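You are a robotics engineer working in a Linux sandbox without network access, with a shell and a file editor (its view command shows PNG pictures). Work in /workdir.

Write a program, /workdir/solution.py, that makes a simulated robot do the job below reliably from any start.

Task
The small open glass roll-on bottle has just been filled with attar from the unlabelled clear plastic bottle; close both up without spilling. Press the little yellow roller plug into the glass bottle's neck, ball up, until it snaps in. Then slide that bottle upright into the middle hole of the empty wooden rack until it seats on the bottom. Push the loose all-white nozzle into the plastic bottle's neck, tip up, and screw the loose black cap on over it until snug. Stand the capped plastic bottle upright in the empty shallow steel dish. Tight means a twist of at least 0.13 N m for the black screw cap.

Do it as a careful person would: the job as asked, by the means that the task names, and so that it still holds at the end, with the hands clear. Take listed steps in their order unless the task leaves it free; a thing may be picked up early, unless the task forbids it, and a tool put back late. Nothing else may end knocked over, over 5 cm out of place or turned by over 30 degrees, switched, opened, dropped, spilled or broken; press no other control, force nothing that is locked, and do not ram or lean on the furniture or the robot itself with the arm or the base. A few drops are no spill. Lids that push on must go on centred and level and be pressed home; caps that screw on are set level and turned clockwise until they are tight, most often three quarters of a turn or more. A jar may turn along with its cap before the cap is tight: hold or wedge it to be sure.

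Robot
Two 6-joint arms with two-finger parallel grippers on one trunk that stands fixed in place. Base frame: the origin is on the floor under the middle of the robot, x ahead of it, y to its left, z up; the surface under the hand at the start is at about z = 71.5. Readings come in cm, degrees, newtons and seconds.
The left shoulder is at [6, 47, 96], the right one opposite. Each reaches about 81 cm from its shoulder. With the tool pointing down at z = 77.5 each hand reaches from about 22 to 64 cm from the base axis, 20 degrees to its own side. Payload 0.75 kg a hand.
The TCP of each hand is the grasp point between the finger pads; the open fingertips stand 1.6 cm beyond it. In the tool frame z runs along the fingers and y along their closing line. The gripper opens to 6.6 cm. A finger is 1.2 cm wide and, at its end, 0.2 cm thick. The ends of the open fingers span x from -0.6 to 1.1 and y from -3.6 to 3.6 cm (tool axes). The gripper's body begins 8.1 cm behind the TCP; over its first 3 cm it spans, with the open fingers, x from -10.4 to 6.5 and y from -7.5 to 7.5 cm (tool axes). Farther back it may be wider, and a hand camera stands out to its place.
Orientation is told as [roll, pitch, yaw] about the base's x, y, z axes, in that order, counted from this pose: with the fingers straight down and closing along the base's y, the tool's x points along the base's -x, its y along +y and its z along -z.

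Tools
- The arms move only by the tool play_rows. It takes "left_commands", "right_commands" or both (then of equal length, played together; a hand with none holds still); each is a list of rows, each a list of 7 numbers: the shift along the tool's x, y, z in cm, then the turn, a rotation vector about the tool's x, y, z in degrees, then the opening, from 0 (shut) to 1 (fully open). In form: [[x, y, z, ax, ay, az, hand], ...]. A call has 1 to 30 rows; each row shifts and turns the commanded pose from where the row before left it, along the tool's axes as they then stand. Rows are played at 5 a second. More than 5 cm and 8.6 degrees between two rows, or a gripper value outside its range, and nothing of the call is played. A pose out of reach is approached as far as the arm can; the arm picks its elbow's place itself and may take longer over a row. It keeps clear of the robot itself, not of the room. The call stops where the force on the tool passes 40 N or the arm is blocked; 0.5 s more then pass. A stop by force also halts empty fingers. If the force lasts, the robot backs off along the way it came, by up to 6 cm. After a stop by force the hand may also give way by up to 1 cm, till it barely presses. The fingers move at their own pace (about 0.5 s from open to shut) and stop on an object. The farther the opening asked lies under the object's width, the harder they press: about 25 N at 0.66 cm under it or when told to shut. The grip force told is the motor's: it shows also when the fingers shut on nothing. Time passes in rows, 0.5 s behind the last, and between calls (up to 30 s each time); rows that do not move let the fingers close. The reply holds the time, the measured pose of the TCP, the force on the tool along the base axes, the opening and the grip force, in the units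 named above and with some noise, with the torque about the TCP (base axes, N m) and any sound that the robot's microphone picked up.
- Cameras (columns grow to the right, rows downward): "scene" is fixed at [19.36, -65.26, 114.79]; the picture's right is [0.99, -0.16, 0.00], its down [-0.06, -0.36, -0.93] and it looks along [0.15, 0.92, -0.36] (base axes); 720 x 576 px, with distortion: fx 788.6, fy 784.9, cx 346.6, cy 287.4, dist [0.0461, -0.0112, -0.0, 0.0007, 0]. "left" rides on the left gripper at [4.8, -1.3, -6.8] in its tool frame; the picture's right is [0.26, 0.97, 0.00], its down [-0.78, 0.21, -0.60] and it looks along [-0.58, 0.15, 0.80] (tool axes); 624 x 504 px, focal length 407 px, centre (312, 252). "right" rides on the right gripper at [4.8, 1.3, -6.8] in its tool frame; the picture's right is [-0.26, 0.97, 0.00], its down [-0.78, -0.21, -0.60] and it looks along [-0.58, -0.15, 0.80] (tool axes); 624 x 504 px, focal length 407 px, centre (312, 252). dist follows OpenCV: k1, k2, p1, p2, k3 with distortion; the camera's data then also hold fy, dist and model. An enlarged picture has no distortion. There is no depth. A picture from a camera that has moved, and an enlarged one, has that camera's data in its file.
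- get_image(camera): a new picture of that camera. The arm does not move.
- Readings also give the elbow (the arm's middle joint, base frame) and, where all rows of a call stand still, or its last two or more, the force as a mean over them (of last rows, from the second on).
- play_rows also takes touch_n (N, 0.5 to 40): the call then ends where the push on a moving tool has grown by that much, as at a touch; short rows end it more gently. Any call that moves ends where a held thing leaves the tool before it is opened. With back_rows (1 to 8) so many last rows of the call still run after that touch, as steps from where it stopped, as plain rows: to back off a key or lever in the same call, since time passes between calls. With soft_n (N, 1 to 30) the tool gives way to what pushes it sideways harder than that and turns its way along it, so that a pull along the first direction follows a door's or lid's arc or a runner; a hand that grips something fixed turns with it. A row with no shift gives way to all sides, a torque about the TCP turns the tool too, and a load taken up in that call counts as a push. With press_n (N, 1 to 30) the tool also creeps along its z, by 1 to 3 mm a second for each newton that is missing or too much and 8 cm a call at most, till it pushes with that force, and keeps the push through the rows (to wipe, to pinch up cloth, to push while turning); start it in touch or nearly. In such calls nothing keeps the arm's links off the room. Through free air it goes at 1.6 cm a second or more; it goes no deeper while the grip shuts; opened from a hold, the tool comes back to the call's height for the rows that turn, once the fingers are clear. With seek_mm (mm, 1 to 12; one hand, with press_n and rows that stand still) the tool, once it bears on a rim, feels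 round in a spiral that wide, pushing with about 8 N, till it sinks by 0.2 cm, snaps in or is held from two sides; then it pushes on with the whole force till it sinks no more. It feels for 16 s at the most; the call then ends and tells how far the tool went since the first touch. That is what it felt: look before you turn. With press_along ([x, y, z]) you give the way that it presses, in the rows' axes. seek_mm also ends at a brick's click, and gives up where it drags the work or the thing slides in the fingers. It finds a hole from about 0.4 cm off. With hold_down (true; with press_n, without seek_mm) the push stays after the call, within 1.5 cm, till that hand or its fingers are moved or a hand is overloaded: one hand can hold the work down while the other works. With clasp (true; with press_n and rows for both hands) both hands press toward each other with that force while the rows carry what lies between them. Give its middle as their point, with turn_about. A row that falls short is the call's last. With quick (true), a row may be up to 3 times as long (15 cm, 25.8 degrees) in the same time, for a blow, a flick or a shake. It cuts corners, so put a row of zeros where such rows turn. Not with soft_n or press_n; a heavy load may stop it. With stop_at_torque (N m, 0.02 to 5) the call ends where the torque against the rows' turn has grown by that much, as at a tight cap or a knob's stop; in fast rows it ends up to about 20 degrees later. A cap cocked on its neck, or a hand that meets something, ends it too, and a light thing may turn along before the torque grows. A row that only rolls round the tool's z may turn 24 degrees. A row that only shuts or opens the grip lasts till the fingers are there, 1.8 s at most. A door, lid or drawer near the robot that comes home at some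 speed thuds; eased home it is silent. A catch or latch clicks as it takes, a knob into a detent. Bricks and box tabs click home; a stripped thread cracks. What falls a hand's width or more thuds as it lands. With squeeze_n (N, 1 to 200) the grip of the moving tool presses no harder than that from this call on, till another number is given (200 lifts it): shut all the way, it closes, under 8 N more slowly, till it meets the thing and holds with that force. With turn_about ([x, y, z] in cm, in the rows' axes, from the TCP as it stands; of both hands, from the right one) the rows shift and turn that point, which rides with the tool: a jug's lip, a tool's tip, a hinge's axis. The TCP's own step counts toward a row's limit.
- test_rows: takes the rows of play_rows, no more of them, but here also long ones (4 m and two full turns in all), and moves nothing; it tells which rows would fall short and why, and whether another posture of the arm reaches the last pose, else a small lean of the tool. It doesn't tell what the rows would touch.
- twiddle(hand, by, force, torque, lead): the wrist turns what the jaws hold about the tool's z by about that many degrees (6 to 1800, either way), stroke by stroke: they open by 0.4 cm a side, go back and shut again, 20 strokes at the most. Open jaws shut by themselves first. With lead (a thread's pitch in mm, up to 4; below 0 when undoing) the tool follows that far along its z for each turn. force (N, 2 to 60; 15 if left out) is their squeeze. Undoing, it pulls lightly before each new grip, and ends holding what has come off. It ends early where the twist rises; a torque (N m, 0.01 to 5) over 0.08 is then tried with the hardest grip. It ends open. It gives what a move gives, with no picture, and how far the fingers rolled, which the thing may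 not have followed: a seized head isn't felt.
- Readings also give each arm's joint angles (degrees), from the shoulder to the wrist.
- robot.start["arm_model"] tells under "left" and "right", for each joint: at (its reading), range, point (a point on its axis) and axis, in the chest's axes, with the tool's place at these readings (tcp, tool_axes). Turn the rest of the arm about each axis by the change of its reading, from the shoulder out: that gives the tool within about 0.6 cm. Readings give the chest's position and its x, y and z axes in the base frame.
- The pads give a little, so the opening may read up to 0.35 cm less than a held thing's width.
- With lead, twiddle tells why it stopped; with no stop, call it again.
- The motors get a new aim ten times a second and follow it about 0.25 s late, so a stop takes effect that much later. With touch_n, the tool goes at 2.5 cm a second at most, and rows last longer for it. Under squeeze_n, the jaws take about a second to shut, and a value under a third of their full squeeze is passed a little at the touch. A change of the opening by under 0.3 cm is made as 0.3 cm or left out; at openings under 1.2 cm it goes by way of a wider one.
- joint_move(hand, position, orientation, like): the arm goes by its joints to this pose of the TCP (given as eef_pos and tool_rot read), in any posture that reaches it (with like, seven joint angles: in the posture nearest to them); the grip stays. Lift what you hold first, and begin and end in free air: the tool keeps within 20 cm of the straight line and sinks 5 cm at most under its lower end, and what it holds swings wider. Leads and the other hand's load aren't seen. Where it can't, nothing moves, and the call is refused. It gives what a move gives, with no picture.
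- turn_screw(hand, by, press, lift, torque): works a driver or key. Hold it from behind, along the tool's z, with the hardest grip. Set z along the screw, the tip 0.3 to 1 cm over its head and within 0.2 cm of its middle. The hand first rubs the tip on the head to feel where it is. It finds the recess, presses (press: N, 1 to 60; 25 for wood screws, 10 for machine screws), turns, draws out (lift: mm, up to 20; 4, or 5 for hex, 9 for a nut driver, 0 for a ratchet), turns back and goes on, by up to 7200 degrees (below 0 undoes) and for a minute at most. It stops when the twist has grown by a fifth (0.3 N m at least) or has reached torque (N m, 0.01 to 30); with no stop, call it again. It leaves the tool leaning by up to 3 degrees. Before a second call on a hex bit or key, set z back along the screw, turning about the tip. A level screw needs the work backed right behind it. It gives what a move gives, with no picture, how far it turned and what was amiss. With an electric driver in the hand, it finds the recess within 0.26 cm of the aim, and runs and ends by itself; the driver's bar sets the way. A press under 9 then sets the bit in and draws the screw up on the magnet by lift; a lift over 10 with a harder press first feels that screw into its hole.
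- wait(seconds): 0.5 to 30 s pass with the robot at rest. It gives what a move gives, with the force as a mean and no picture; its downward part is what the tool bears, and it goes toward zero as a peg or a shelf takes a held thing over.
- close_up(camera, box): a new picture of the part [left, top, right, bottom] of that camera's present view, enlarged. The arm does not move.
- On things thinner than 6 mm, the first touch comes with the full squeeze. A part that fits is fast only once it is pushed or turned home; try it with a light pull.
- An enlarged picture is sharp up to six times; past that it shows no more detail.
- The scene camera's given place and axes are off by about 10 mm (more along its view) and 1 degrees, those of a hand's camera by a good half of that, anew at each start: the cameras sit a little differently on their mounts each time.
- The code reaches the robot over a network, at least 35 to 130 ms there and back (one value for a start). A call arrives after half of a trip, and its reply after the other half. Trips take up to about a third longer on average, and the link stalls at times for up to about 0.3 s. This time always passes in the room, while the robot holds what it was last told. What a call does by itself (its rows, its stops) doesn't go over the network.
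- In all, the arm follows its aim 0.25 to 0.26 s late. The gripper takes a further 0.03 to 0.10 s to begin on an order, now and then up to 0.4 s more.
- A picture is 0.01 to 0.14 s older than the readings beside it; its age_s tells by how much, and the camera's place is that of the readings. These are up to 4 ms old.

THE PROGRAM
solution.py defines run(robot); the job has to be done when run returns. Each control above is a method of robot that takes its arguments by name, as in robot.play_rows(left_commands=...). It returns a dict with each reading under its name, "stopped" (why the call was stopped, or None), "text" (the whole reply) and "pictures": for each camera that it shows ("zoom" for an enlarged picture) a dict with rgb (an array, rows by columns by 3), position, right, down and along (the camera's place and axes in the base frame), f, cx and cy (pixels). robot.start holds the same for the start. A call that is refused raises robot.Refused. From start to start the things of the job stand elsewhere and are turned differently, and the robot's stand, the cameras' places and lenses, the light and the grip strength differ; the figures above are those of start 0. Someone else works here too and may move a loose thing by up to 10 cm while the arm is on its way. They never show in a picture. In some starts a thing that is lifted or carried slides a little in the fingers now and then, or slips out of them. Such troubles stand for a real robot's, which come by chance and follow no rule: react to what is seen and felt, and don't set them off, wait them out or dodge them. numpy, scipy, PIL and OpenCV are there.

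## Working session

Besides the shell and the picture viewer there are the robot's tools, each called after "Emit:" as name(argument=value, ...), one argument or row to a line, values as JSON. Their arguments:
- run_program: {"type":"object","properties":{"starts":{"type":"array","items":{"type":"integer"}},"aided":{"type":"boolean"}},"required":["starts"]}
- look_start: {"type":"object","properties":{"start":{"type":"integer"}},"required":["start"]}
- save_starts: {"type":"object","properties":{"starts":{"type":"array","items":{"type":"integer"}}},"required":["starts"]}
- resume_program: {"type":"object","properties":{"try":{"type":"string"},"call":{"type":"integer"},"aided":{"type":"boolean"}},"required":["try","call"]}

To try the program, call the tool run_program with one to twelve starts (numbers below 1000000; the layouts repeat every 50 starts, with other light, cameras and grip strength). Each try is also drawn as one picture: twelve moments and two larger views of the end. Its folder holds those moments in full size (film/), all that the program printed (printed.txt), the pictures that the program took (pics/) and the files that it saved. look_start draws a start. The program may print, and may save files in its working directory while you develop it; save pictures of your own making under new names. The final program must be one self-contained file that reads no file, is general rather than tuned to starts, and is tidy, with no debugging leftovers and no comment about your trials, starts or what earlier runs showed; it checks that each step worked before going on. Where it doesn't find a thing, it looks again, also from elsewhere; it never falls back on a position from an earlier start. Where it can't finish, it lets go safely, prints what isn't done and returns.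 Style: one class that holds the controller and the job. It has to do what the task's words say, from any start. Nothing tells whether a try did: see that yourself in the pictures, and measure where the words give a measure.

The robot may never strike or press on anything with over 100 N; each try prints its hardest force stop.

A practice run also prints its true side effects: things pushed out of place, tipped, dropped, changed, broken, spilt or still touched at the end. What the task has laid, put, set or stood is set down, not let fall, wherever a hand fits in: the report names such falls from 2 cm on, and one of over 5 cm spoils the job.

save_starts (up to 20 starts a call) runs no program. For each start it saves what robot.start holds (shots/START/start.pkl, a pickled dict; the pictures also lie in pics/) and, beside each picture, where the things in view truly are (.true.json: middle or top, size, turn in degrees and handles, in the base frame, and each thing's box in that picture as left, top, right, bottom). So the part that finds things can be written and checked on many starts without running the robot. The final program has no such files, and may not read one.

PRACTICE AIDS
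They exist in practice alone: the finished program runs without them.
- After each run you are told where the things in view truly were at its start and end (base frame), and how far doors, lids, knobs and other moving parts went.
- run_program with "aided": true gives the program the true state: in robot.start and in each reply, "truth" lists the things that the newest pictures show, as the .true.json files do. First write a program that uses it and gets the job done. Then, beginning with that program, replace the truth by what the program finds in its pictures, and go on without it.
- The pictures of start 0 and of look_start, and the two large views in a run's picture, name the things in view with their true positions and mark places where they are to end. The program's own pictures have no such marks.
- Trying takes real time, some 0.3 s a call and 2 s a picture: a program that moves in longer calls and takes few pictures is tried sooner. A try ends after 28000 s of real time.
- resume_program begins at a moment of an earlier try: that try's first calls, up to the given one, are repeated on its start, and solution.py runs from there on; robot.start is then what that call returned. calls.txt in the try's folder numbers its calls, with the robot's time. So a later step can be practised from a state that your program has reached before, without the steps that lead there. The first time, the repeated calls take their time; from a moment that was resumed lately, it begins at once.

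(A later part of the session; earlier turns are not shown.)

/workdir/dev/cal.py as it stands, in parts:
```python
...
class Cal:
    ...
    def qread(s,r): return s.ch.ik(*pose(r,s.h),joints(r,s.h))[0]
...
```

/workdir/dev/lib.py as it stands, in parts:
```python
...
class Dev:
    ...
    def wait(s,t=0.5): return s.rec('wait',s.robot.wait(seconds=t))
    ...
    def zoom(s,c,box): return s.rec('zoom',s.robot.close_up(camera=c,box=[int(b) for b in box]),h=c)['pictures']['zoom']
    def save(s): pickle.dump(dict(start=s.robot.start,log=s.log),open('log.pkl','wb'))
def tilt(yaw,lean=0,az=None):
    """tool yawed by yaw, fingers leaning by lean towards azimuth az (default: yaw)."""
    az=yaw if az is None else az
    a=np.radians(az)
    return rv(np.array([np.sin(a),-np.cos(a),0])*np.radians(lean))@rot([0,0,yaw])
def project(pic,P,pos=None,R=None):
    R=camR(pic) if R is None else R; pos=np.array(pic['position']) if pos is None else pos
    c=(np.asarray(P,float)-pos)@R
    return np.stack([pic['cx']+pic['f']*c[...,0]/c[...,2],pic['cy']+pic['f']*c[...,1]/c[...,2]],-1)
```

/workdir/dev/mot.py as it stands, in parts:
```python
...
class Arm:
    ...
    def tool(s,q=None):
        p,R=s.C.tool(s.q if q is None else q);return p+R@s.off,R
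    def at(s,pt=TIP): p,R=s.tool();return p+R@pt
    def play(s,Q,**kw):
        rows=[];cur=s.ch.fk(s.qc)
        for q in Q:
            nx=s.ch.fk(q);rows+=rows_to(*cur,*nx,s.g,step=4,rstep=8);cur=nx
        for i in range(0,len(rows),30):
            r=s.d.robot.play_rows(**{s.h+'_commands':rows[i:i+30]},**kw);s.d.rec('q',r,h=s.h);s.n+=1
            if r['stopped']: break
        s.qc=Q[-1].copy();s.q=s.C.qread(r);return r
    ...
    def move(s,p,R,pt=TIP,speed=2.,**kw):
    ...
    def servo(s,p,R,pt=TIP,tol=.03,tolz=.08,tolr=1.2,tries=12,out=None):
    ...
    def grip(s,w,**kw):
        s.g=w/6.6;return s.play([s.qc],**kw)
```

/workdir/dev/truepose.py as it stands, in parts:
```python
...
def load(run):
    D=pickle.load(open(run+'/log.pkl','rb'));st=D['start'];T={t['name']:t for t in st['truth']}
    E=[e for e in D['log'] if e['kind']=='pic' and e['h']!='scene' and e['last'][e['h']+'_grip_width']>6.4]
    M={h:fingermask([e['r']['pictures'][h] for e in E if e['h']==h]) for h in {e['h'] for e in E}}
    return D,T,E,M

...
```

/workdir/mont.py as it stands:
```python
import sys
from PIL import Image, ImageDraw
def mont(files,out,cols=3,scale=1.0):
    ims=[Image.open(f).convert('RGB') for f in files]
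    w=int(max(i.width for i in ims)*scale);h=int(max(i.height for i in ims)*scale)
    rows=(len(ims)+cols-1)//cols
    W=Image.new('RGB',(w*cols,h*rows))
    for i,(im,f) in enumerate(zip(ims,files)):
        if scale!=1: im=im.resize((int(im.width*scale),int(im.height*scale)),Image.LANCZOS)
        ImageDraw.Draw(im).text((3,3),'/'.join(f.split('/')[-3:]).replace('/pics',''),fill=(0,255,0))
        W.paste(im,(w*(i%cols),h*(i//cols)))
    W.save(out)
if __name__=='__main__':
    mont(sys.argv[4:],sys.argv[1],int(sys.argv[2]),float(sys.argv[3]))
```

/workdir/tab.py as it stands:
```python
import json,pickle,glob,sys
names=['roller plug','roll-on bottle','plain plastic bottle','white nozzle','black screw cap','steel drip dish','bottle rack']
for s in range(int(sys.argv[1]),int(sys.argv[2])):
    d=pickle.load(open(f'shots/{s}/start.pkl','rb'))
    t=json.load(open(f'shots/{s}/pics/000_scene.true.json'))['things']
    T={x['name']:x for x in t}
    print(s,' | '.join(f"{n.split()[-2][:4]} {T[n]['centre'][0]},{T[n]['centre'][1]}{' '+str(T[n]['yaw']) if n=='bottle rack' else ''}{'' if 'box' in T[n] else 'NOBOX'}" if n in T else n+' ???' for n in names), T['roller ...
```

View /workdir/start0/pics/000_scene.png

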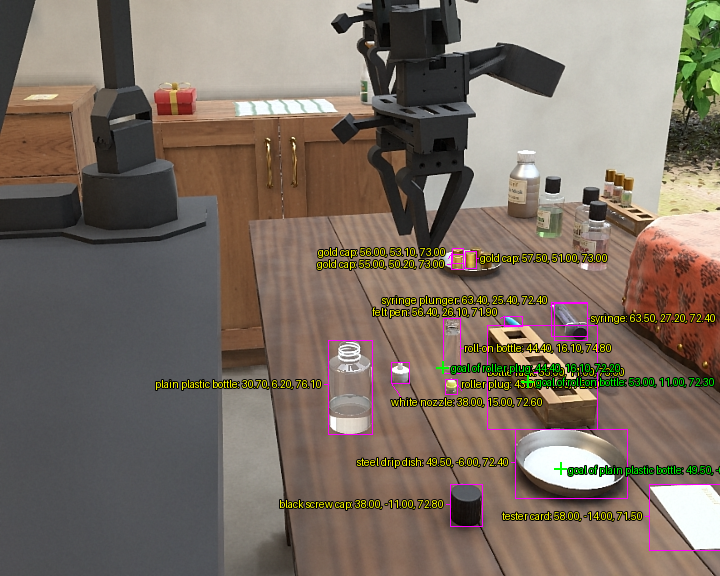

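View /workdir/start0/pics/000_right.png

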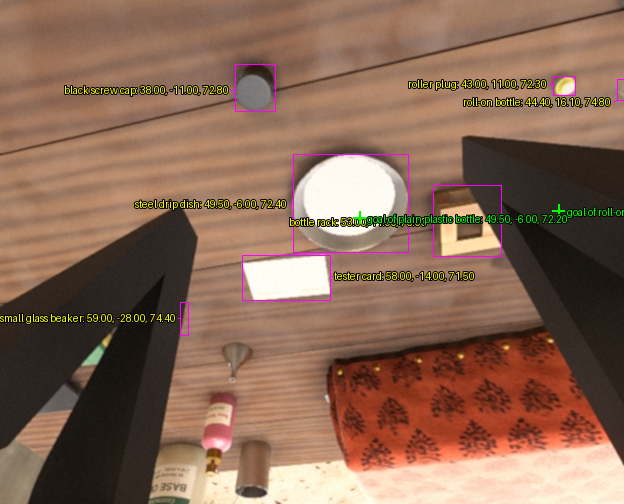

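```bash
cd /workdir && python3 tab.py 0 50 | cut -c1-200 | head -52; cat > dev/ex.py <<'EOF'
import sys; sys.path.insert(0,'/workdir/dev')
from mot import *
from PIL import Image
NM={'plug':'roller plug','glass':'roll-on bottle','rack':'bottle rack','nozzle':'white nozzle','plastic':'plain plastic bottle','cap':'black screw cap','dish':'steel drip dish'}
class Ex(Dev):
    def __init__(s,robot,start=None):
        super().__init__(robot);s.out=open('o.txt','w');s.k=0
        if start is not None: s.st0=pickle.load(open(f'/workdir/shots/{start}/start.pkl','rb'))
    def rec(s,kind,r,**kw):
        for t in r.get('truth',[]): s.T[t['name']]=t
        return super().rec(kind,r,**kw)
    def c(s,n): return np.array(s.T[NM[n]]['centre'])
    def p(s,*a): print(*a,file=s.out,flush=True)
    def say(s,tag,a,*names,text=False):
        r=s.r;h=a.h;p,R=a.tool()
        s.p(tag,'t',r['time'],'tip',a.at(),rpy(R).round(1),'F',r[h+'_wrist_force'],r[h+'_moment'],'w',r[h+'_grip_width'],r[h+'_gripper_force'],'|',r['stopped'],
            *[f"{n}{s.T[NM[n]]['centre']} tilt {s.T[NM[n]].get('tilt')} yaw {s.T[NM[n]].get('yaw')}" for n in names])
        L=[l for l in r['text'].split('\n') if not l.startswith(('left_','right_','time','chest','truth','left joints','right joints'))]
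        if any(L): s.p('     TEXT',' / '.join(L)[:600])
    def shot(s,tag,cam,P=None,size=8):
        pic=s.pic(cam)
        if P is not None:
            u=project(pic,P);w=size*pic['f']/np.linalg.norm(np.array(P)-pic['position'])/2;H,W=pic['rgb'].shape[:2]
            w=min(w,H/2);u=np.clip(u,[w*1.25,w],[W-w*1.25,H-w]);pic=s.zoom(cam,[u[0]-w*1.25,u[1]-w,u[0]+w*1.25,u[1]+w])
        s.k+=1;Image.fromarray(pic['rgb']).save(f'v{s.k:02d}_{tag}.png');return pic
EOF
cat > solution.py <<'EOF'
import sys; sys.path.insert(0,'/workdir/dev')
from ex import *
def run(robot):
    d=Ex(robot);h='left'
    d.jm('right',[30,-30,100],R0);R=tilt(-40);pl=d.c('plug');gl=d.c('glass')
    d.jm(h,[pl[0],pl[1],88],R);a=Arm(d,h,0);a.grip(3.)
    a.move([pl[0],pl[1],75],R);a.servo([pl[0],pl[1],74],R,tol=.05,tolz=.3);d.say('above',a,'plug','glass');d.shot('above',h)
    a.move([pl[0],pl[1],72.5],R,speed=.5);a.servo([pl[0],pl[1],72.4],R,tol=.06,tolz=.06);d.say('down',a,'plug')
    a.grip(0);d.say('grip',a,'plug');d.wait(.5);d.say('grip',a,'plug');d.shot('grip',h,a.at(),4);d.shot('grip','scene',a.at(),10)
    a.move([pl[0],pl[1],81],R);d.shot('up',h,a.at(),4);d.say('up',a,'plug')
    a.move([gl[0],gl[1],80],R);a.servo([gl[0],gl[1],79.4],R,tol=.05,tolz=.15);d.shot('over',h,a.at(),5);d.say('over',a,'plug','glass');d.shot('over','scene',a.at(),10)
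    r=robot.play_rows(left_commands=[[0,0,0,0,0,0,0]]*10,press_n=5);d.rec('q',r);a.q=a.C.qread(r);d.shot('p5',h,a.at(),5);d.say('press5',a,'plug','glass');d.shot('p5','scene',a.at(),10)
    for f in (10,20,28):
        r=robot.play_rows(left_commands=[[0,0,0,0,0,0,0]]*10,press_n=f);d.rec('q',r);a.q=a.C.qread(r);d.shot('p',h,a.at(),5);d.say('press%d'%f,a,'plug','glass');d.shot('p','scene',a.at(),10)
    d.save()
EOF
```

```text
0 roll 43.0,11.0 | roll 44.4,16.1 | plas 30.7,6.2 | whit 38.0,15.0 | scre 38.0,-11.0 | drip 49.5,-6.0 | bott 53.0,11.0 -90.0 [71.5, 73.1] [0.01, 0.01, 96.01]
1 roll 43.0,6.0 | roll 30.8,6.5 | plas 32.1,-10.5 | whit 38.0,10.0 | scre 38.0,-16.0 | drip 49.2,-13.9 | bott 53.0,6.0 -90.0 [71.5, 73.1] [-0.0, -0.0, 96.0]
2 roll 38.0,11.0 | roll 31.4,4.3 | plas 28.3,-2.3 | whit 33.0,15.0 | scre 33.0,-11.0 | drip 44.1,-6.0 | bott 48.0,11.0 -90.0 [71.5, 73.1] [0.0, -0.01, 96.01]
3 roll 38.0,6.0 | roll 29.1,-11.7 | plas 30.0,0.8 | whit 33.0,10.0 | scre 33.0,-16.0 | drip 44.5,-11.0 | bott 48.0,6.0 -90.0 [71.5, 73.1] [0.0, 0.01, 95.99]
4 roll 38.0,6.0 | roll 29.4,-10.9 | plas 35.5,-10.7 | whit 33.0,10.0 | scre 33.0,-16.0 | drip 44.5,-11.0 | bott 48.0,6.0 -90.0 [71.5, 73.1] [-0.0, 0.0, 95.99]
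5 roll 38.0,11.0 | roll 34.5,5.8 | plas 41.1,-15.8 | whit 33.0,15.0 | scre 33.0,-11.0 | drip 44.5,-6.0 | bott 48.0,11.0 -90.0 [71.5, 73.1] [-0.02, 0.0, 96.01]
6 roll 38.0,16.0 | roll 41.3,7.1 | plas 31.4,-12.8 | whit 33.0,20.0 | scre 33.0,-6.0 | drip 44.5,-1.0 | bott 48.0,16.0 -90.0 [71.5, 73.1] [0.01, -0.01, 96.0]
7 roll 38.0,11.0 | roll 40.8,2.6 | plas 25.7,-9.4 | whit 33.0,15.0 | scre 33.0,-11.0 | drip 44.5,-6.0 | bott 48.0,11.0 -90.0 [71.5, 73.1] [-0.0, 0.01, 96.01]
8 roll 48.0,11.0 | roll 35.5,8.8 | plas 31.8,-7.1 | whit 43.0,15.0 | scre 43.0,-11.0 | drip 54.5,-6.0 | bott 58.0,11.0 -90.0 [71.5, 73.1] [0.0, 0.0, 95.99]
9 roll 43.0,6.0 | roll 30.9,-7.5 | plas 35.1,-1.5 | whit 38.0,10.0 | scre 38.0,-16.0 | drip 48.9,-13.4 | bott 53.0,6.0 -90.0 [71.5, 73.1] [-0.0, 0.02, 95.99]
10 roll 38.0,16.0 | roll 33.2,14.2 | plas 26.3,-7.6 | whit 33.0,20.0 | scre 33.0,-6.0 | drip 44.5,-1.0 | bott 48.0,16.0 -90.0 [71.5, 73.1] [0.02, -0.0, 96.0]
11 roll 38.0,16.0 | roll 33.5,13.5 | plas 25.3,10.5 | whit 33.0,20.0 | scre 33.0,-6.0 | drip 44.5,-1.0 | bott 48.0,16.0 -90.0 [71.5, 73.1] [-0.0, 0.01, 96.0]
12 roll 38.0,11.0 | roll 38.1,2.7 | plas 24.5,-11.1 | whit 33.0,15.0 | scre 33.0,-11.0 | drip 44.5,-6.0 | bott 48.0,11.0 -90.0 [71.5, 73.1] [0.0, 0.01, 95.99]
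13 roll 38.0,6.0 | roll 25.8,-4.0 | plas 34.1,-6.8 | whit 33.0,10.0 | scre 33.0,-16.0 | drip 44.3,-16.3 | bott 48.0,6.0 -90.0 [71.5, 73.1] [0.02, 0.02, 96.0]
14 roll 43.0,16.0 | roll 44.2,9.2 | plas 27.7,-3.0 | whit 38.0,20.0 | scre 38.0,-6.0 | drip 49.5,-1.0 | bott 53.0,16.0 -90.0 [71.5, 73.1] [-0.01, 0.01, 96.0]
15 roll 38.0,6.0 | roll 24.8,11.9 | plas 26.4,-4.5 | whit 33.0,10.0 | scre 33.0,-16.0 | drip 44.5,-11.0 | bott 48.0,6.0 -90.0 [71.5, 73.1] [0.01, 0.02, 96.0]
16 roll 38.0,11.0 | roll 20.6,-2.3 | plas 26.4,6.7 | whit 33.0,15.0 | scre 33.0,-11.0 | drip 43.6,-16.5 | bott 48.0,11.0 -90.0 [71.5, 73.1] [-0.01, -0.01, 96.0]
17 roll 43.0,16.0 | roll 29.3,0.2 | plas 40.3,8.7 | whit 38.0,20.0 | scre 38.0,-6.0 | drip 49.5,-1.0 | bott 53.0,16.0 -90.0 [71.5, 73.1] [0.01, 0.0, 95.99]
18 roll 43.0,11.0 | roll 45.2,1.6 | plas 29.7,-13.1 | whit 38.0,15.0 | scre 38.0,-11.0 | drip 49.5,-6.0 | bott 53.0,11.0 -90.0 [71.5, 73.1] [-0.0, 0.01, 96.0]
19 roll 38.0,6.0 | roll 31.9,4.8 | plas 25.5,-16.0 | whit 33.0,10.0 | scre 33.0,-16.0 | drip 43.6,-19.6 | bott 48.0,6.0 -90.0 [71.5, 73.1] [0.0, 0.01, 96.01]
20 roll 43.0,16.0 | roll 30.7,14.8 | plas 45.4,-11.8 | whit 38.0,20.0 | scre 38.0,-6.0 | drip 49.5,-1.0 | bott 53.0,16.0 -90.0 [71.5, 73.1] [-0.01, 0.0, 96.0]
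21 roll 38.0,11.0 | roll 29.8,4.6 | plas 33.0,-17.7 | whit 33.0,15.0 | scre 33.0,-11.0 | drip 44.5,-6.0 | bott 48.0,11.0 -90.0 [71.5, 73.1] [0.02, -0.0, 95.99]
22 roll 38.0,11.0 | roll 25.8,18.0 | plas 30.8,1.6 | whit 33.0,15.0 | scre 33.0,-11.0 | drip 44.5,-6.0 | bott 48.0,11.0 -90.0 [71.5, 73.1] [0.03, -0.0, 96.01]
23 roll 38.0,16.0 | roll 29.5,11.3 | plas 30.3,2.8 | whit 33.0,20.0 | scre 33.0,-6.0 | drip 44.5,-1.0 | bott 48.0,16.0 -90.0 [71.5, 73.1] [0.01, 0.0, 96.0]
24 roll 43.0,11.0 | roll 33.1,-5.6 | plas 31.5,-13.9 | whit 38.0,15.0 | scre 38.0,-11.0 | drip 49.5,-6.0 | bott 53.0,11.0 -90.0 [71.5, 73.1] [-0.01, 0.01, 96.0]
25 roll 38.0,16.0 | roll 27.8,12.5 | plas 27.2,5.6 | whit 33.0,20.0 | scre 33.0,-6.0 | drip 44.5,-1.0 | bott 48.0,16.0 -90.0 [71.5, 73.1] [0.03, 0.0, 95.99]
26 roll 38.0,6.0 | roll 24.6,10.4 | plas 35.6,0.7 | whit 33.0,10.0 | scre 33.0,-16.0 | drip 44.5,-11.0 | bott 48.0,6.0 -90.0 [71.5, 73.1] [0.01, -0.0, 96.02]
27 roll 43.0,11.0 | roll 26.2,5.9 | plas 36.4,-0.9 | whit 38.0,15.0 | scre 38.0,-11.0 | drip 49.1,-6.2 | bott 53.0,11.0 -90.0 [71.5, 73.1] [-0.01, 0.01, 95.99]
28 roll 43.0,6.0 | roll 37.8,-2.9 | plas 45.5,-1.5 | whit 38.0,10.0 | scre 38.0,-16.0 | drip 49.5,-11.0 | bott 53.0,6.0 -90.0 [71.5, 73.1] [0.01, -0.03, 96.02]
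29 roll 38.0,11.0 | roll 36.9,17.5 | plas 35.7,6.2 | whit 33.0,15.0 | scre 33.0,-11.0 | drip 43.8,-10.7 | bott 48.0,11.0 -90.0 [71.5, 73.1] [-0.0, 0.01, 96.0]
30 roll 38.0,16.0 | roll 35.0,13.2 | plas 30.7,4.6 | whit 33.0,20.0 | scre 33.0,-6.0 | drip 43.5,-4.8 | bott 48.0,16.0 -90.0 [71.5, 73.1] [0.01, -0.0, 96.02]
31 roll 43.0,16.0 | roll 33.7,19.1 | plas 38.0,2.2 | whit 38.0,20.0 | scre 38.0,-6.0 | drip 49.5,-1.0 | bott 53.0,16.0 -90.0 [71.5, 73.1] [-0.01, 0.01, 95.99]
32 roll 38.0,11.0 | roll 24.9,1.5 | plas 31.1,-17.4 | whit 33.0,15.0 | scre 33.0,-11.0 | drip 44.5,-6.0 | bott 48.0,11.0 -90.0 [71.5, 73.1] [0.0, 0.0, 95.99]
33 roll 38.0,11.0 | roll 33.5,6.3 | plas 25.6,3.4 | whit 33.0,15.0 | scre 33.0,-11.0 | drip 44.5,-6.0 | bott 48.0,11.0 -90.0 [71.5, 73.1] [0.01, -0.01, 95.99]
34 roll 38.0,16.0 | roll 31.2,3.2 | plas 23.4,4.0 | whit 33.0,20.0 | scre 33.0,-6.0 | drip 44.5,-1.0 | bott 48.0,16.0 -90.0 [71.5, 73.1] [-0.0, -0.01, 96.0]
35 roll 43.0,6.0 | roll 37.0,5.4 | plas 40.5,-22.1 | whit 38.0,10.0 | scre 38.0,-16.0 | drip 49.5,-11.0 | bott 53.0,6.0 -90.0 [71.5, 73.1] [0.0, -0.01, 96.0]
36 roll 38.0,11.0 | roll 35.2,5.9 | plas 22.8,1.1 | whit 33.0,15.0 | scre 33.0,-11.0 | drip 43.9,-16.7 | bott 48.0,11.0 -90.0 [71.5, 73.1] [-0.01, -0.0, 96.0]
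37 roll 43.0,11.0 | roll 28.1,1.5 | plas 35.0,6.1 | whit 38.0,15.0 | scre 38.0,-11.0 | drip 49.5,-6.0 | bott 53.0,11.0 -90.0 [71.5, 73.1] [-0.01, 0.01, 96.0]
38 roll 38.0,16.0 | roll 28.2,13.7 | plas 27.5,2.4 | whit 33.0,20.0 | scre 33.0,-6.0 | drip 44.5,-1.0 | bott 48.0,16.0 -90.0 [71.5, 73.1] [0.0, 0.01, 96.01]
39 roll 48.0,11.0 | roll 30.7,-2.2 | plas 37.0,-3.5 | whit 43.0,15.0 | scre 43.0,-11.0 | drip 54.5,-6.0 | bott 58.0,11.0 -90.0 [71.5, 73.1] [0.01, 0.0, 96.01]
40 roll 33.0,6.0 | roll 28.7,1.4 | plas 23.4,-5.4 | whit 28.0,10.0 | scre 28.0,-16.0 | drip 39.5,-11.0 | bott 43.0,6.0 -90.0 [71.5, 73.1] [-0.01, -0.01, 96.0]
41 roll 38.0,6.0 | roll 38.4,-1.2 | plas 29.3,-9.4 | whit 33.0,10.0 | scre 33.0,-16.0 | drip 44.5,-11.0 | bott 48.0,6.0 -90.0 [71.5, 73.1] [0.0, 0.0, 96.0]
42 roll 38.0,6.0 | roll 28.7,8.2 | plas 34.3,-23.4 | whit 33.0,10.0 | scre 33.0,-16.0 | drip 44.5,-11.0 | bott 48.0,6.0 -90.0 [71.5, 73.1] [-0.01, -0.01, 95.98]
43 roll 38.0,11.0 | roll 25.5,5.6 | plas 25.2,-4.1 | whit 33.0,15.0 | scre 33.0,-11.0 | drip 44.5,-6.0 | bott 48.0,11.0 -90.0 [71.5, 73.1] [0.01, 0.01, 96.0]
44 roll 38.0,11.0 | roll 33.2,7.2 | plas 24.8,-10.9 | whit 33.0,15.0 | scre 33.0,-11.0 | drip 44.5,-6.0 | bott 48.0,11.0 -90.0 [71.5, 73.1] [-0.02, -0.01, 96.0]
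45 roll 38.0,6.0 | roll 38.5,-8.6 | plas 24.3,-10.1 | whit 33.0,10.0 | scre 33.0,-16.0 | drip 43.5,-22.3 | bott 48.0,6.0 -90.0 [71.5, 73.1] [0.01, 0.01, 95.98]
46 roll 48.0,11.0 | roll 29.6,2.4 | plas 41.6,-17.7 | whit 43.0,15.0 | scre 43.0,-11.0 | drip 54.5,-6.0 | bott 58.0,11.0 -90.0 [71.5, 73.1] [-0.0, -0.02, 96.0]
47 roll 38.0,11.0 | roll 24.5,5.1 | plas 31.2,2.5 | whit 33.0,15.0 | scre 33.0,-11.0 | drip 44.3,-5.2 | bott 48.0,11.0 -90.0 [71.5, 73.1] [-0.0, -0.01, 96.0]
48 roll 38.0,16.0 | roll 28.9,5.9 | plas 23.6,-1.9 | whit 33.0,20.0 | scre 33.0,-6.0 | drip 44.5,-1.0 | bott 48.0,16.0 -90.0 [71.5, 73.1] [-0.01, 0.01, 96.0]
49 roll 33.0,16.0 | roll 33.9,12.8 | plas 32.3,-12.1 | whit 28.0,20.0 | scre 28.0,-6.0 | drip 39.5,-1.0 | bott 43.0,16.0 -90.0 [71.5, 73.1] [0.0, -0.0, 96.01]
```

Emit:
run_program(
  starts=[0],
  aided=true,
)

```text
start 0: the program ran to its end; ended at 31 s after 46 calls; force stops 0; side effects: vial is still touched; vial/roller is still touched; picture: runs/011_start0/film.png
truly, at the start (base frame, cm): roller plug middle [43.0, 11.0, 72.3], turned -90.0 degrees; roll-on bottle middle [44.4, 16.1, 74.8], turned 35.0 degrees; third rack hole top [53.0, 11.0, 72.3], turned -90.0 degrees; plain plastic bottle middle [30.7, 6.2, 76.1], turned 74.0 degrees; steel drip dish middle [49.5, -6.0, 72.4], turned -90.0 degrees; black screw cap middle [38.0, -11.0, 72.8], turned -90.0 degrees; white nozzle middle [38.0, 15.0, 72.6], turned -90.0 degrees; bottle rack middle [53.0, 11.0, 73.0], turned -90.0 degrees; tester card middle [58.0, -14.0, 71.5], turned -95.0 degrees; felt pen middle [56.4, 26.1, 71.9], turned 8.0 degrees; syringe middle [63.5, 27.2, 72.4], turned -96.0 degrees; syringe plunger middle [63.4, 25.4, 72.4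], slid to -0.0 (shut 0.0, open 5.8); gold cap middle [55.0, 50.2, 73.0], turned -90.0 degrees; small glass beaker middle [59.0, -28.0, 74.4], turned -90.0 degrees; gold cap middle [57.5, 51.0, 73.0], turned -90.0 degrees; gold cap middle [56.0, 53.1, 73.0], turned -90.0 degrees
truly, at the end (base frame, cm): roller plug middle [46.0, 14.9, 78.6], turned -87.0 degrees; roll-on bottle middle [45.3, 15.4, 74.9], turned 39.0 degrees; third rack hole top [53.0, 11.0, 72.3], turned -90.0 degrees; plain plastic bottle middle [30.7, 6.2, 76.1], turned 74.0 degrees; steel drip dish middle [49.5, -6.0, 72.4], turned -90.0 degrees; bottle rack middle [53.0, 11.0, 73.0], turned -90.0 degrees; white nozzle middle [38.0, 15.0, 72.6], turned -90.0 degrees; felt pen middle [56.4, 26.1, 71.9], turned 8.0 degrees; syringe plunger middle [63.4, 25.4, 72.4], slid to -0.0 (shut 0.0, open 5.8); syringe middle [63.5, 27.2, 72.4], turned -96.0 degrees; black screw cap middle [38.0, -11.0, 72.8], turned -90.0 degrees; tester card middle [58.0, -14.0, 71.5], turned -95.0 degrees; tester card middle [36.0, -50.0, 71.5], turned -90.0 degrees; small glass beaker middle [59.0, -28.0, 74.4], turned -90.0 degrees; gold cap middle [60.0, 50.2, 73.0], turned -90.0 degrees; sponge middle [61.0, -39.5, 72.8]
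truly, parts that move: syringe plunger slides from 0 (shut) to 58 (open) mm: -0 at the start, -0 to -0 on the way, -0 at the end
jm right [ 30 -30 100] [0. 0. 0.] -> [30.01, -29.84, 99.3] [-0.8, 1.2, 0.1] [9.1, 9.0, 2.7] 1.7 None
jm left [43. 11. 88.] [  0.   0. -40.] -> [42.64, 11.49, 87.29] [0.1, 1.6, -39.6] [-14.2, 13.3, -0.3] 3.2 None
```

```bash
cd /workdir/runs/011_start0 && cat o.txt | cut -c1-420; ls; python3 ../../mont.py /workdir/m1.png 4 0.55 v*.png
```

```text
above t 8.4 tip [43.   11.03 73.89] [  0.    0.  -39.9] F [-8.0, 7.7, 0.7] [-0.25, -0.39, -0.02] w 3.0 0.0 | None plug[43.0, 11.0, 72.3] tilt 0 yaw -90.0 glass[44.4, 16.1, 74.8] tilt 0 yaw 35.0
down t 11.4 tip [42.96 10.98 72.36] [ -0.1   0.2 -39.8] F [-13.4, 13.4, 3.8] [-0.22, -0.4, -0.06] w 3.0 0.0 | None plug[43.0, 11.0, 72.3] tilt 0 yaw -90.0
grip t 12.4 tip [42.92 10.99 72.34] [ -0.1   0.4 -39.7] F [-14.8, 14.7, 4.7] [-0.26, -0.34, -0.01] w 1.08 25.0 | None plug[43.0, 11.0, 72.3] tilt 0 yaw -89.0
grip t 13.4 tip [42.92 10.99 72.34] [ -0.1   0.4 -39.7] F [-13.3, 12.2, 4.8] [-0.22, -0.35, -0.02] w 1.08 25.1 | None plug[43.0, 10.9, 72.3] tilt 0 yaw -89.0
up t 15.9 tip [43.18 11.01 80.83] [  0.1  -0.1 -40.2] F [1.6, -3.5, -7.8] [-0.31, -0.29, 0.04] w 1.08 24.5 | None plug[43.2, 11.0, 80.8] tilt 0 yaw -90.0
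over t 18.3 tip [44.38 16.1  79.5 ] [ -0.    0.4 -39.6] F [-0.3, -1.1, 5.3] [0.22, 0.4, -0.02] w 1.08 25.0 | None plug[44.4, 16.1, 79.4] tilt 0 yaw -89.0 glass[44.4, 16.1, 74.8] tilt 0 yaw 35.0
press5 t 21.5 tip [44.64 15.91 78.91] [  0.   -0.5 -39.6] F [2.0, -1.0, 8.8] [0.03, -0.02, -0.04] w 1.08 25.0 | None plug[44.7, 15.9, 78.9] tilt 4 yaw -89.0 glass[44.5, 16.0, 74.8] tilt 3 yaw 35.0
press10 t 24.7 tip [44.7  15.88 78.69] [  0.   -0.8 -39.6] F [2.5, -1.6, 13.0] [0.19, 0.17, -0.06] w 1.07 25.2 | None plug[44.8, 15.8, 78.7] tilt 16 yaw -89.0 glass[44.7, 15.9, 74.9] tilt 5 yaw 36.0
press20 t 27.9 tip [45.29 15.4  78.64] [  0.1  -2.8 -39.6] F [4.3, -2.2, 23.7] [0.35, 0.24, -0.08] w 1.07 25.4 | None plug[45.3, 15.4, 78.7] tilt 10 yaw -87.0 glass[44.9, 15.7, 74.9] tilt 10 yaw 38.0
press28 t 31.0 tip [45.94 14.94 78.23] [  0.1  -4.9 -39.7] F [-1.1, 1.9, 34.1] [0.43, 0.38, -0.04] w 1.08 25.4 | None plug[46.0, 14.9, 78.6] tilt 4 yaw -87.0 glass[45.2, 15.4, 74.9] tilt 17 yaw 39.0
calls.txt
film
film.png
log.pkl
o.txt
pics
printed.txt
solution.py
v01_above.png
v02_grip.png
v03_grip.png
v04_up.png
v05_over.png
v06_over.png
v07_p5.png
v08_p5.png
v09_p.png
v10_p.png
v11_p.png
v12_p.png
v13_p.png
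v14_p.png
```

View /workdir/m1.png

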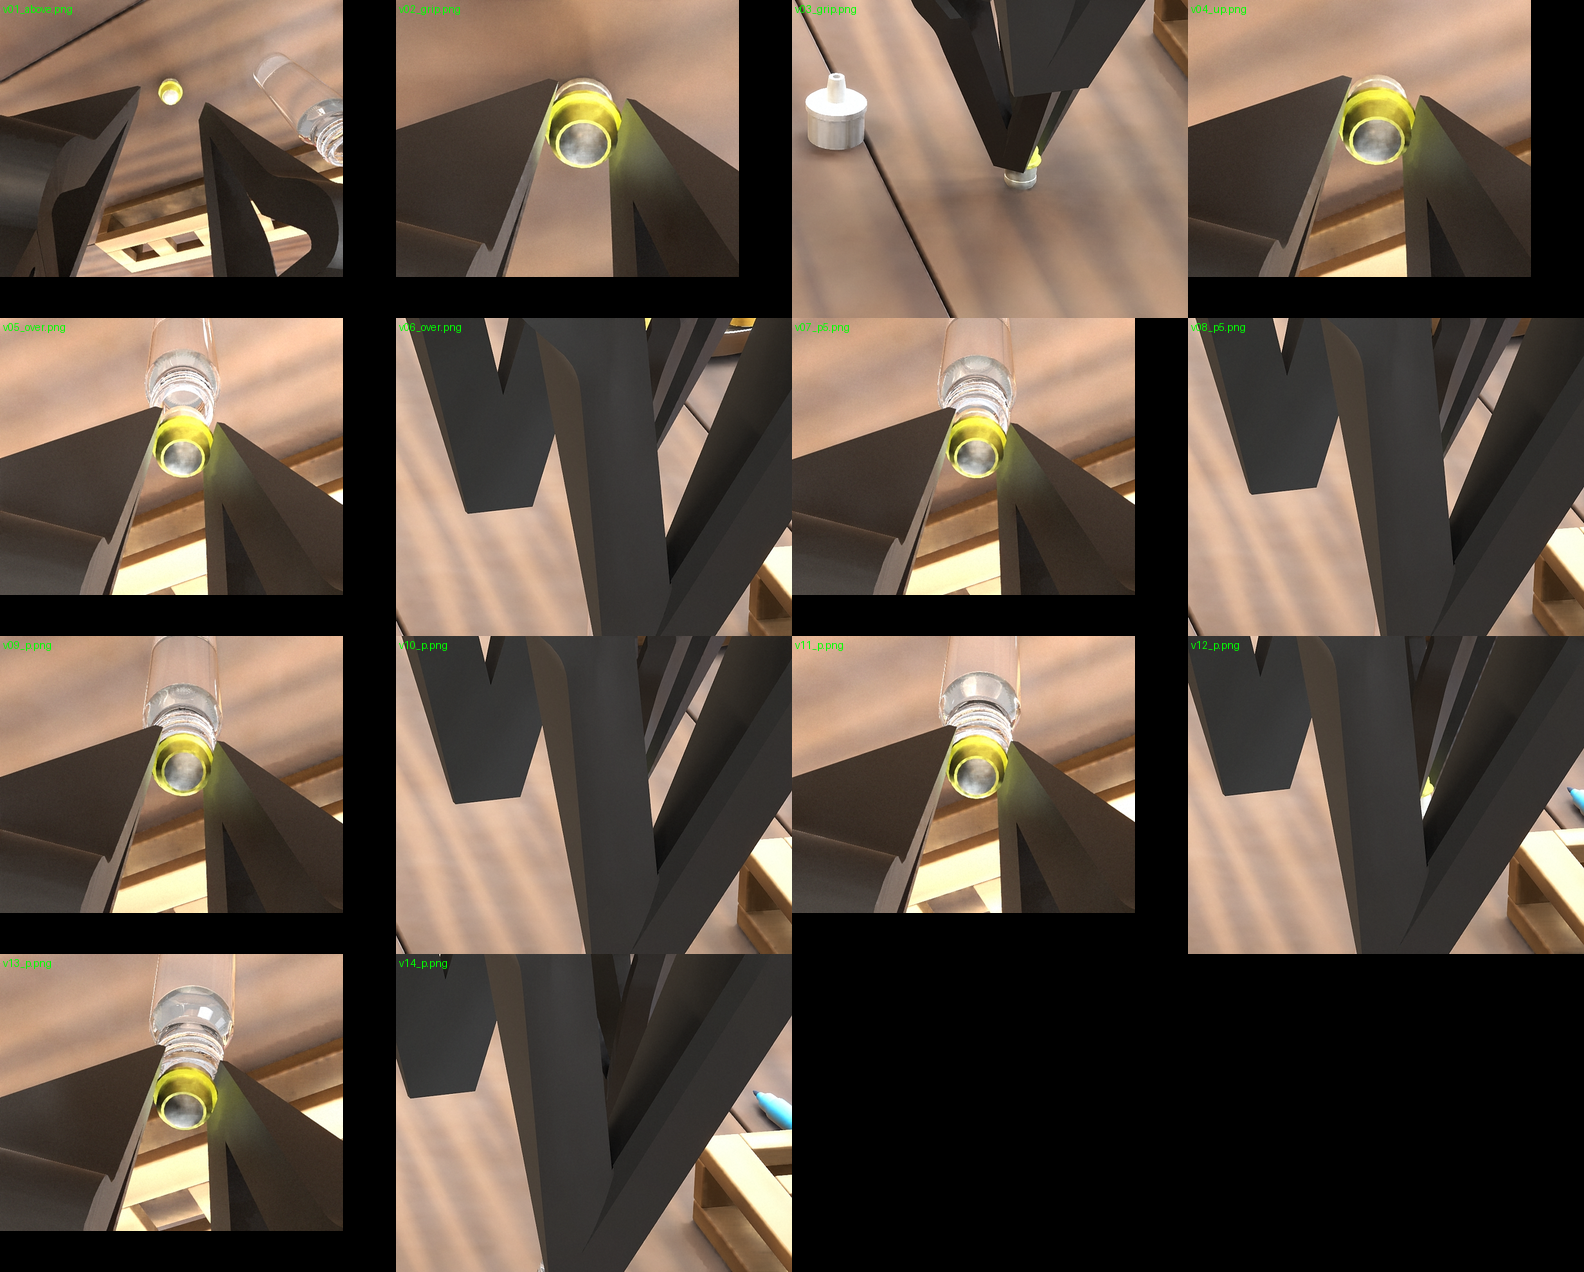

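```bash
cd /workdir && sed -i "s/s.d.rec('q',r,h=s.h);s.n+=1/s.d.rec('q',r,h=s.h,qc=Q[-1].copy());s.n+=1/" dev/mot.py && cat > solution.py <<'EOF'
import sys; sys.path.insert(0,'/workdir/dev')
from ex import *
def run(robot):
    d=Ex(robot);rng=np.random.default_rng(0)
    for h,sg in(('left',1),('right',-1)):
        d.jm('right' if h=='left' else 'left',[30,-38*sg,100],R0)
        for P,yaw,lean in(([42,14,92],-40,0),([25,10,88],-60,0),([35,30,95],0,0),([35,0,90],-60,20),([30,10,90],-60,60),([50,8,88],-40,15)):
            R=tilt(yaw*sg,lean);d.jm(h,[P[0],P[1]*sg,P[2]],R);a=Arm(d,h,0);q0=a.qc.copy()
            for i in range(8):
                a.play([q0+np.radians(rng.normal(size=6)*2.)]*2+[None]*0);a.play([a.qc]*3)
    d.save()
EOF
```

```text
(no output)
```

Emit:
run_program(
  starts=[0,2],
)

```text
start 0: the program ran to its end; ended at 234 s after 206 calls; force stops 0; side effects: none; picture: runs/012_start0/film.png
truly, at the start (base frame, cm): roller plug middle [43.0, 11.0, 72.3], turned -90.0 degrees; roll-on bottle middle [44.4, 16.1, 74.8], turned 35.0 degrees; third rack hole top [53.0, 11.0, 72.3], turned -90.0 degrees; plain plastic bottle middle [30.7, 6.2, 76.1], turned 74.0 degrees; steel drip dish middle [49.5, -6.0, 72.4], turned -90.0 degrees; black screw cap middle [38.0, -11.0, 72.8], turned -90.0 degrees; white nozzle middle [38.0, 15.0, 72.6], turned -90.0 degrees; bottle rack middle [53.0, 11.0, 73.0], turned -90.0 degrees; tester card middle [58.0, -14.0, 71.5], turned -95.0 degrees; felt pen middle [56.4, 26.1, 71.9], turned 8.0 degrees; syringe middle [63.5, 27.2, 72.4], turned -96.0 degrees; syringe plunger middle [63.4, 25.4, 72.4], slid to -0.0 (shut 0.0, open 5.8); gold cap middle [55.0, 50.2, 73.0], turned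 -90.0 degrees; small glass beaker middle [59.0, -28.0, 74.4], turned -90.0 degrees; gold cap middle [57.5, 51.0, 73.0], turned -90.0 degrees; gold cap middle [56.0, 53.1, 73.0], turned -90.0 degrees
truly, at the end (base frame, cm): roller plug middle [43.0, 11.0, 72.3], turned -90.0 degrees; roll-on bottle middle [44.4, 16.1, 74.8], turned 35.0 degrees; third rack hole top [53.0, 11.0, 72.3], turned -90.0 degrees; plain plastic bottle middle [30.7, 6.2, 76.1], turned 74.0 degrees; steel drip dish middle [49.5, -6.0, 72.4], turned -90.0 degrees; black screw cap middle [38.0, -11.0, 72.8], turned -90.0 degrees; tester card middle [58.0, -14.0, 71.5], turned -95.0 degrees; bottle rack middle [53.0, 11.0, 73.0], turned -90.0 degrees; white nozzle middle [38.0, 15.0, 72.6], turned -90.0 degrees; felt pen middle [56.4, 26.1, 71.9], turned 8.0 degrees; syringe plunger middle [63.4, 25.4, 72.4], slid to -0.0 (shut 0.0, open 5.8); gold cap middle [55.0, 50.2, 73.0], turned -90.0 degrees; syringe middle [63.5, 27.2, 72.4], turned -96.0 degrees; gold cap middle [56.0, 53.1, 73.0], turned -90.0 degrees; gold cap middle [57.5, 51.0, 73.0], turned -90.0 degrees; steel cap dish middle [57.5, 51.0, 72.3], turned -90.0 degrees
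truly, parts that move: syringe plunger slides from 0 (shut) to 58 (open) mm: -0 at the start, -0 to -0 on the way, -0 at the end; atomiser button slides from 0 (shut) to 6 (open) mm: -0 at the start, -0 to -0 on the way, -0 at the end
jm right [ 30 -38 100] [0. 0. 0.] -> [30.09, -37.87, 99.53] [-0.4, 1.3, 0.0] [9.9, 6.0, 2.7] 1.9 None
jm left [42 14 92] [  0.   0. -40.] -> [41.62, 14.41, 91.36] [0.0, 1.3, -39.5] [-13.5, 11.8, -1.7] 3.1 None
jm left [25 10 88] [  0.   0. -60.] -> [25.03, 10.37, 86.5] [0.2, 2.4, -59.6] [8.4, -14.7, -3.3] 21.8 None
jm left [35 30 95] [0. 0. 0.] -> [35.09, 29.78, 94.01] [0.7, 1.1, -0.7] [13.0, -7.8, -2.0] 40.3 None
jm left [35  0 90] [ -0. -20. -60.] -> [34.83, 0.69, 89.17] [-0.1, -18.2, -59.7] [-8.9, 15.0, 0.7] 59.2 None
jm left [30 10 90] [ -0. -60. -60.] -> [29.82, 10.11, 88.61] [-0.5, -57.7, -59.8] [7.6, -9.8, -5.4] 79.2 None
jm left [50  8 88] [  0. -15. -40.] -> [49.6, 8.15, 87.03] [0.4, -14.0, -40.3] [-18.6, 16.6, -1.8] 99.3 None
jm left [ 30  38 100] [0. 0. 0.] -> [30.27, 37.86, 99.47] [0.2, 0.8, -0.6] [11.6, -5.0, 1.7] 119.2 None
jm right [ 42 -14  92] [ 0.  0. 40.] -> [41.66, -14.45, 91.39] [0.1, 1.4, 39.8] [-12.1, -10.9, 0.2] 120.9 None
jm right [ 25 -10  88] [ 0.  0. 60.] -> [25.0, -10.42, 86.43] [-0.2, 2.4, 59.8] [7.5, 14.3, -3.0] 139.5 None
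jm right [ 35 -30  95] [0. 0. 0.] -> [35.07, -29.89, 93.98] [-0.7, 1.1, 0.7] [10.9, 5.9, -1.5] 158.2 None
jm right [35  0 90] [  0. -20.  60.] -> [34.82, -0.66, 89.24] [0.1, -18.6, 59.9] [-9.2, -13.4, 0.0] 176.9 None
jm right [ 30 -10  90] [  0. -60.  60.] -> [29.73, -10.09, 88.52] [0.2, -57.8, 60.1] [6.2, 10.0, -7.6] 196.6 None
jm right [50 -8 88] [ -0. -15.  40.] -> [49.66, -8.18, 87.11] [-0.2, -14.2, 40.0] [-15.6, -14.9, -1.5] 216.2 None

start 2: the program ran to its end; ended at 254 s after 206 calls; force stops 0; side effects: none; picture: runs/012_start2/film.png
truly, at the start (base frame, cm): roller plug middle [38.0, 11.0, 72.3], turned -90.0 degrees; roll-on bottle middle [31.4, 4.3, 74.8], turned -174.0 degrees; third rack hole top [48.0, 11.0, 72.3], turned -90.0 degrees; plain plastic bottle middle [28.3, -2.3, 76.1], turned 171.0 degrees; steel drip dish middle [44.1, -6.0, 72.4], turned 89.0 degrees; black screw cap middle [33.0, -11.0, 72.8], turned -90.0 degrees; white nozzle middle [33.0, 15.0, 72.6], turned -90.0 degrees; tester card middle [53.0, -14.0, 71.5], turned -95.0 degrees; small glass beaker middle [54.0, -28.0, 74.4], turned -90.0 degrees; bottle rack middle [48.0, 11.0, 73.0], turned -90.0 degrees; small steel funnel middle [64.0, -23.5, 73.5], turned -90.0 degrees
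truly, at the end (base frame, cm): roller plug middle [38.0, 11.0, 72.3], turned -90.0 degrees; roll-on bottle middle [31.4, 4.3, 74.8], turned -174.0 degrees; third rack hole top [48.0, 11.0, 72.3], turned -90.0 degrees; plain plastic bottle middle [28.3, -2.3, 76.1], turned 171.0 degrees; steel drip dish middle [44.1, -6.0, 72.4], turned 89.0 degrees; tester card middle [53.0, -14.0, 71.5], turned -95.0 degrees; black screw cap middle [33.0, -11.0, 72.8], turned -90.0 degrees; small glass beaker middle [54.0, -28.0, 74.4], turned -90.0 degrees; bottle rack middle [48.0, 11.0, 73.0], turned -90.0 degrees; small steel funnel middle [64.0, -23.5, 73.5], turned -90.0 degrees; white nozzle middle [33.0, 15.0, 72.6], turned -90.0 degrees; sponge middle [56.0, -39.5, 72.8]; rose water atomiser middle [74.0, -29.0, 75.8], turned -90.0 degrees; felt pen middle [51.4, 26.1, 71.9], turned 8.0 degrees; gold cap middle [52.5, 51.0, 73.0], turned -90.0 degrees; syringe plunger middle [58.4, 25.3, 72.4], slid to -0.0 (shut 0.0, open 5.8)
truly, parts that move: kitchen scale tare button slides from 0 (shut) to 2 (open) mm: -0 at the start, -0 to -0 on the way, -0 at the end; syringe plunger slides from 0 (shut) to 58 (open) mm: -0 at the start, -0 to -0 on the way, -0 at the end; atomiser button slides from 0 (shut) to 6 (open) mm: -0 at the start, -0 to -0 on the way, -0 at the end
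jm right [ 30 -38 100] [0. 0. 0.] -> [30.04, -37.86, 99.39] [-0.6, 1.4, 0.1] [13.8, 7.4, 4.0] 1.9 None
jm left [42 14 92] [  0.   0. -40.] -> [41.84, 13.98, 91.85] [0.0, 0.4, -39.7] [2.4, -3.3, 5.4] 3.5 None
jm left [25 10 88] [  0.   0. -60.] -> [25.05, 10.36, 86.44] [0.3, 2.5, -59.8] [7.7, -14.6, -2.9] 23.9 None
jm left [35 30 95] [0. 0. 0.] -> [35.03, 29.85, 93.97] [0.8, 1.3, -0.6] [11.8, -7.6, -1.9] 44.1 None
jm left [35  0 90] [ -0. -20. -60.] -> [34.84, 0.63, 89.2] [-0.1, -18.5, -59.5] [-8.9, 13.8, 0.4] 64.7 None
jm left [30 10 90] [ -0. -60. -60.] -> [29.86, 10.14, 88.55] [-0.1, -57.8, -59.9] [5.1, -11.0, -7.9] 86.4 None
jm left [50  8 88] [  0. -15. -40.] -> [49.66, 8.19, 87.13] [0.1, -14.1, -39.9] [-18.3, 15.7, -0.5] 107.8 None
jm left [ 30  38 100] [0. 0. 0.] -> [30.18, 37.76, 99.45] [0.4, 1.1, -0.6] [11.6, -5.5, 1.2] 129.3 None
jm right [ 42 -14  92] [ 0.  0. 40.] -> [41.68, -14.49, 91.34] [-0.1, 1.3, 39.4] [-14.2, -13.9, -1.3] 131.1 None
jm right [ 25 -10  88] [ 0.  0. 60.] -> [25.07, -10.33, 86.4] [-0.1, 2.4, 59.7] [9.9, 16.1, -2.3] 151.4 None
jm right [ 35 -30  95] [0. 0. 0.] -> [35.09, -29.84, 93.95] [-1.0, 1.4, 0.6] [14.5, 8.0, -1.6] 171.6 None
jm right [35  0 90] [  0. -20.  60.] -> [34.77, -0.67, 89.14] [-0.1, -18.4, 59.5] [-10.1, -16.2, 0.1] 192.1 None
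jm right [ 30 -10  90] [  0. -60.  60.] -> [29.9, -10.12, 88.44] [-0.5, -57.7, 60.3] [5.6, 12.5, -8.3] 213.4 None
jm right [50 -8 88] [ -0. -15.  40.] -> [49.72, -8.27, 87.15] [-0.7, -14.1, 40.4] [-20.4, -17.0, -1.7] 234.9 None
```

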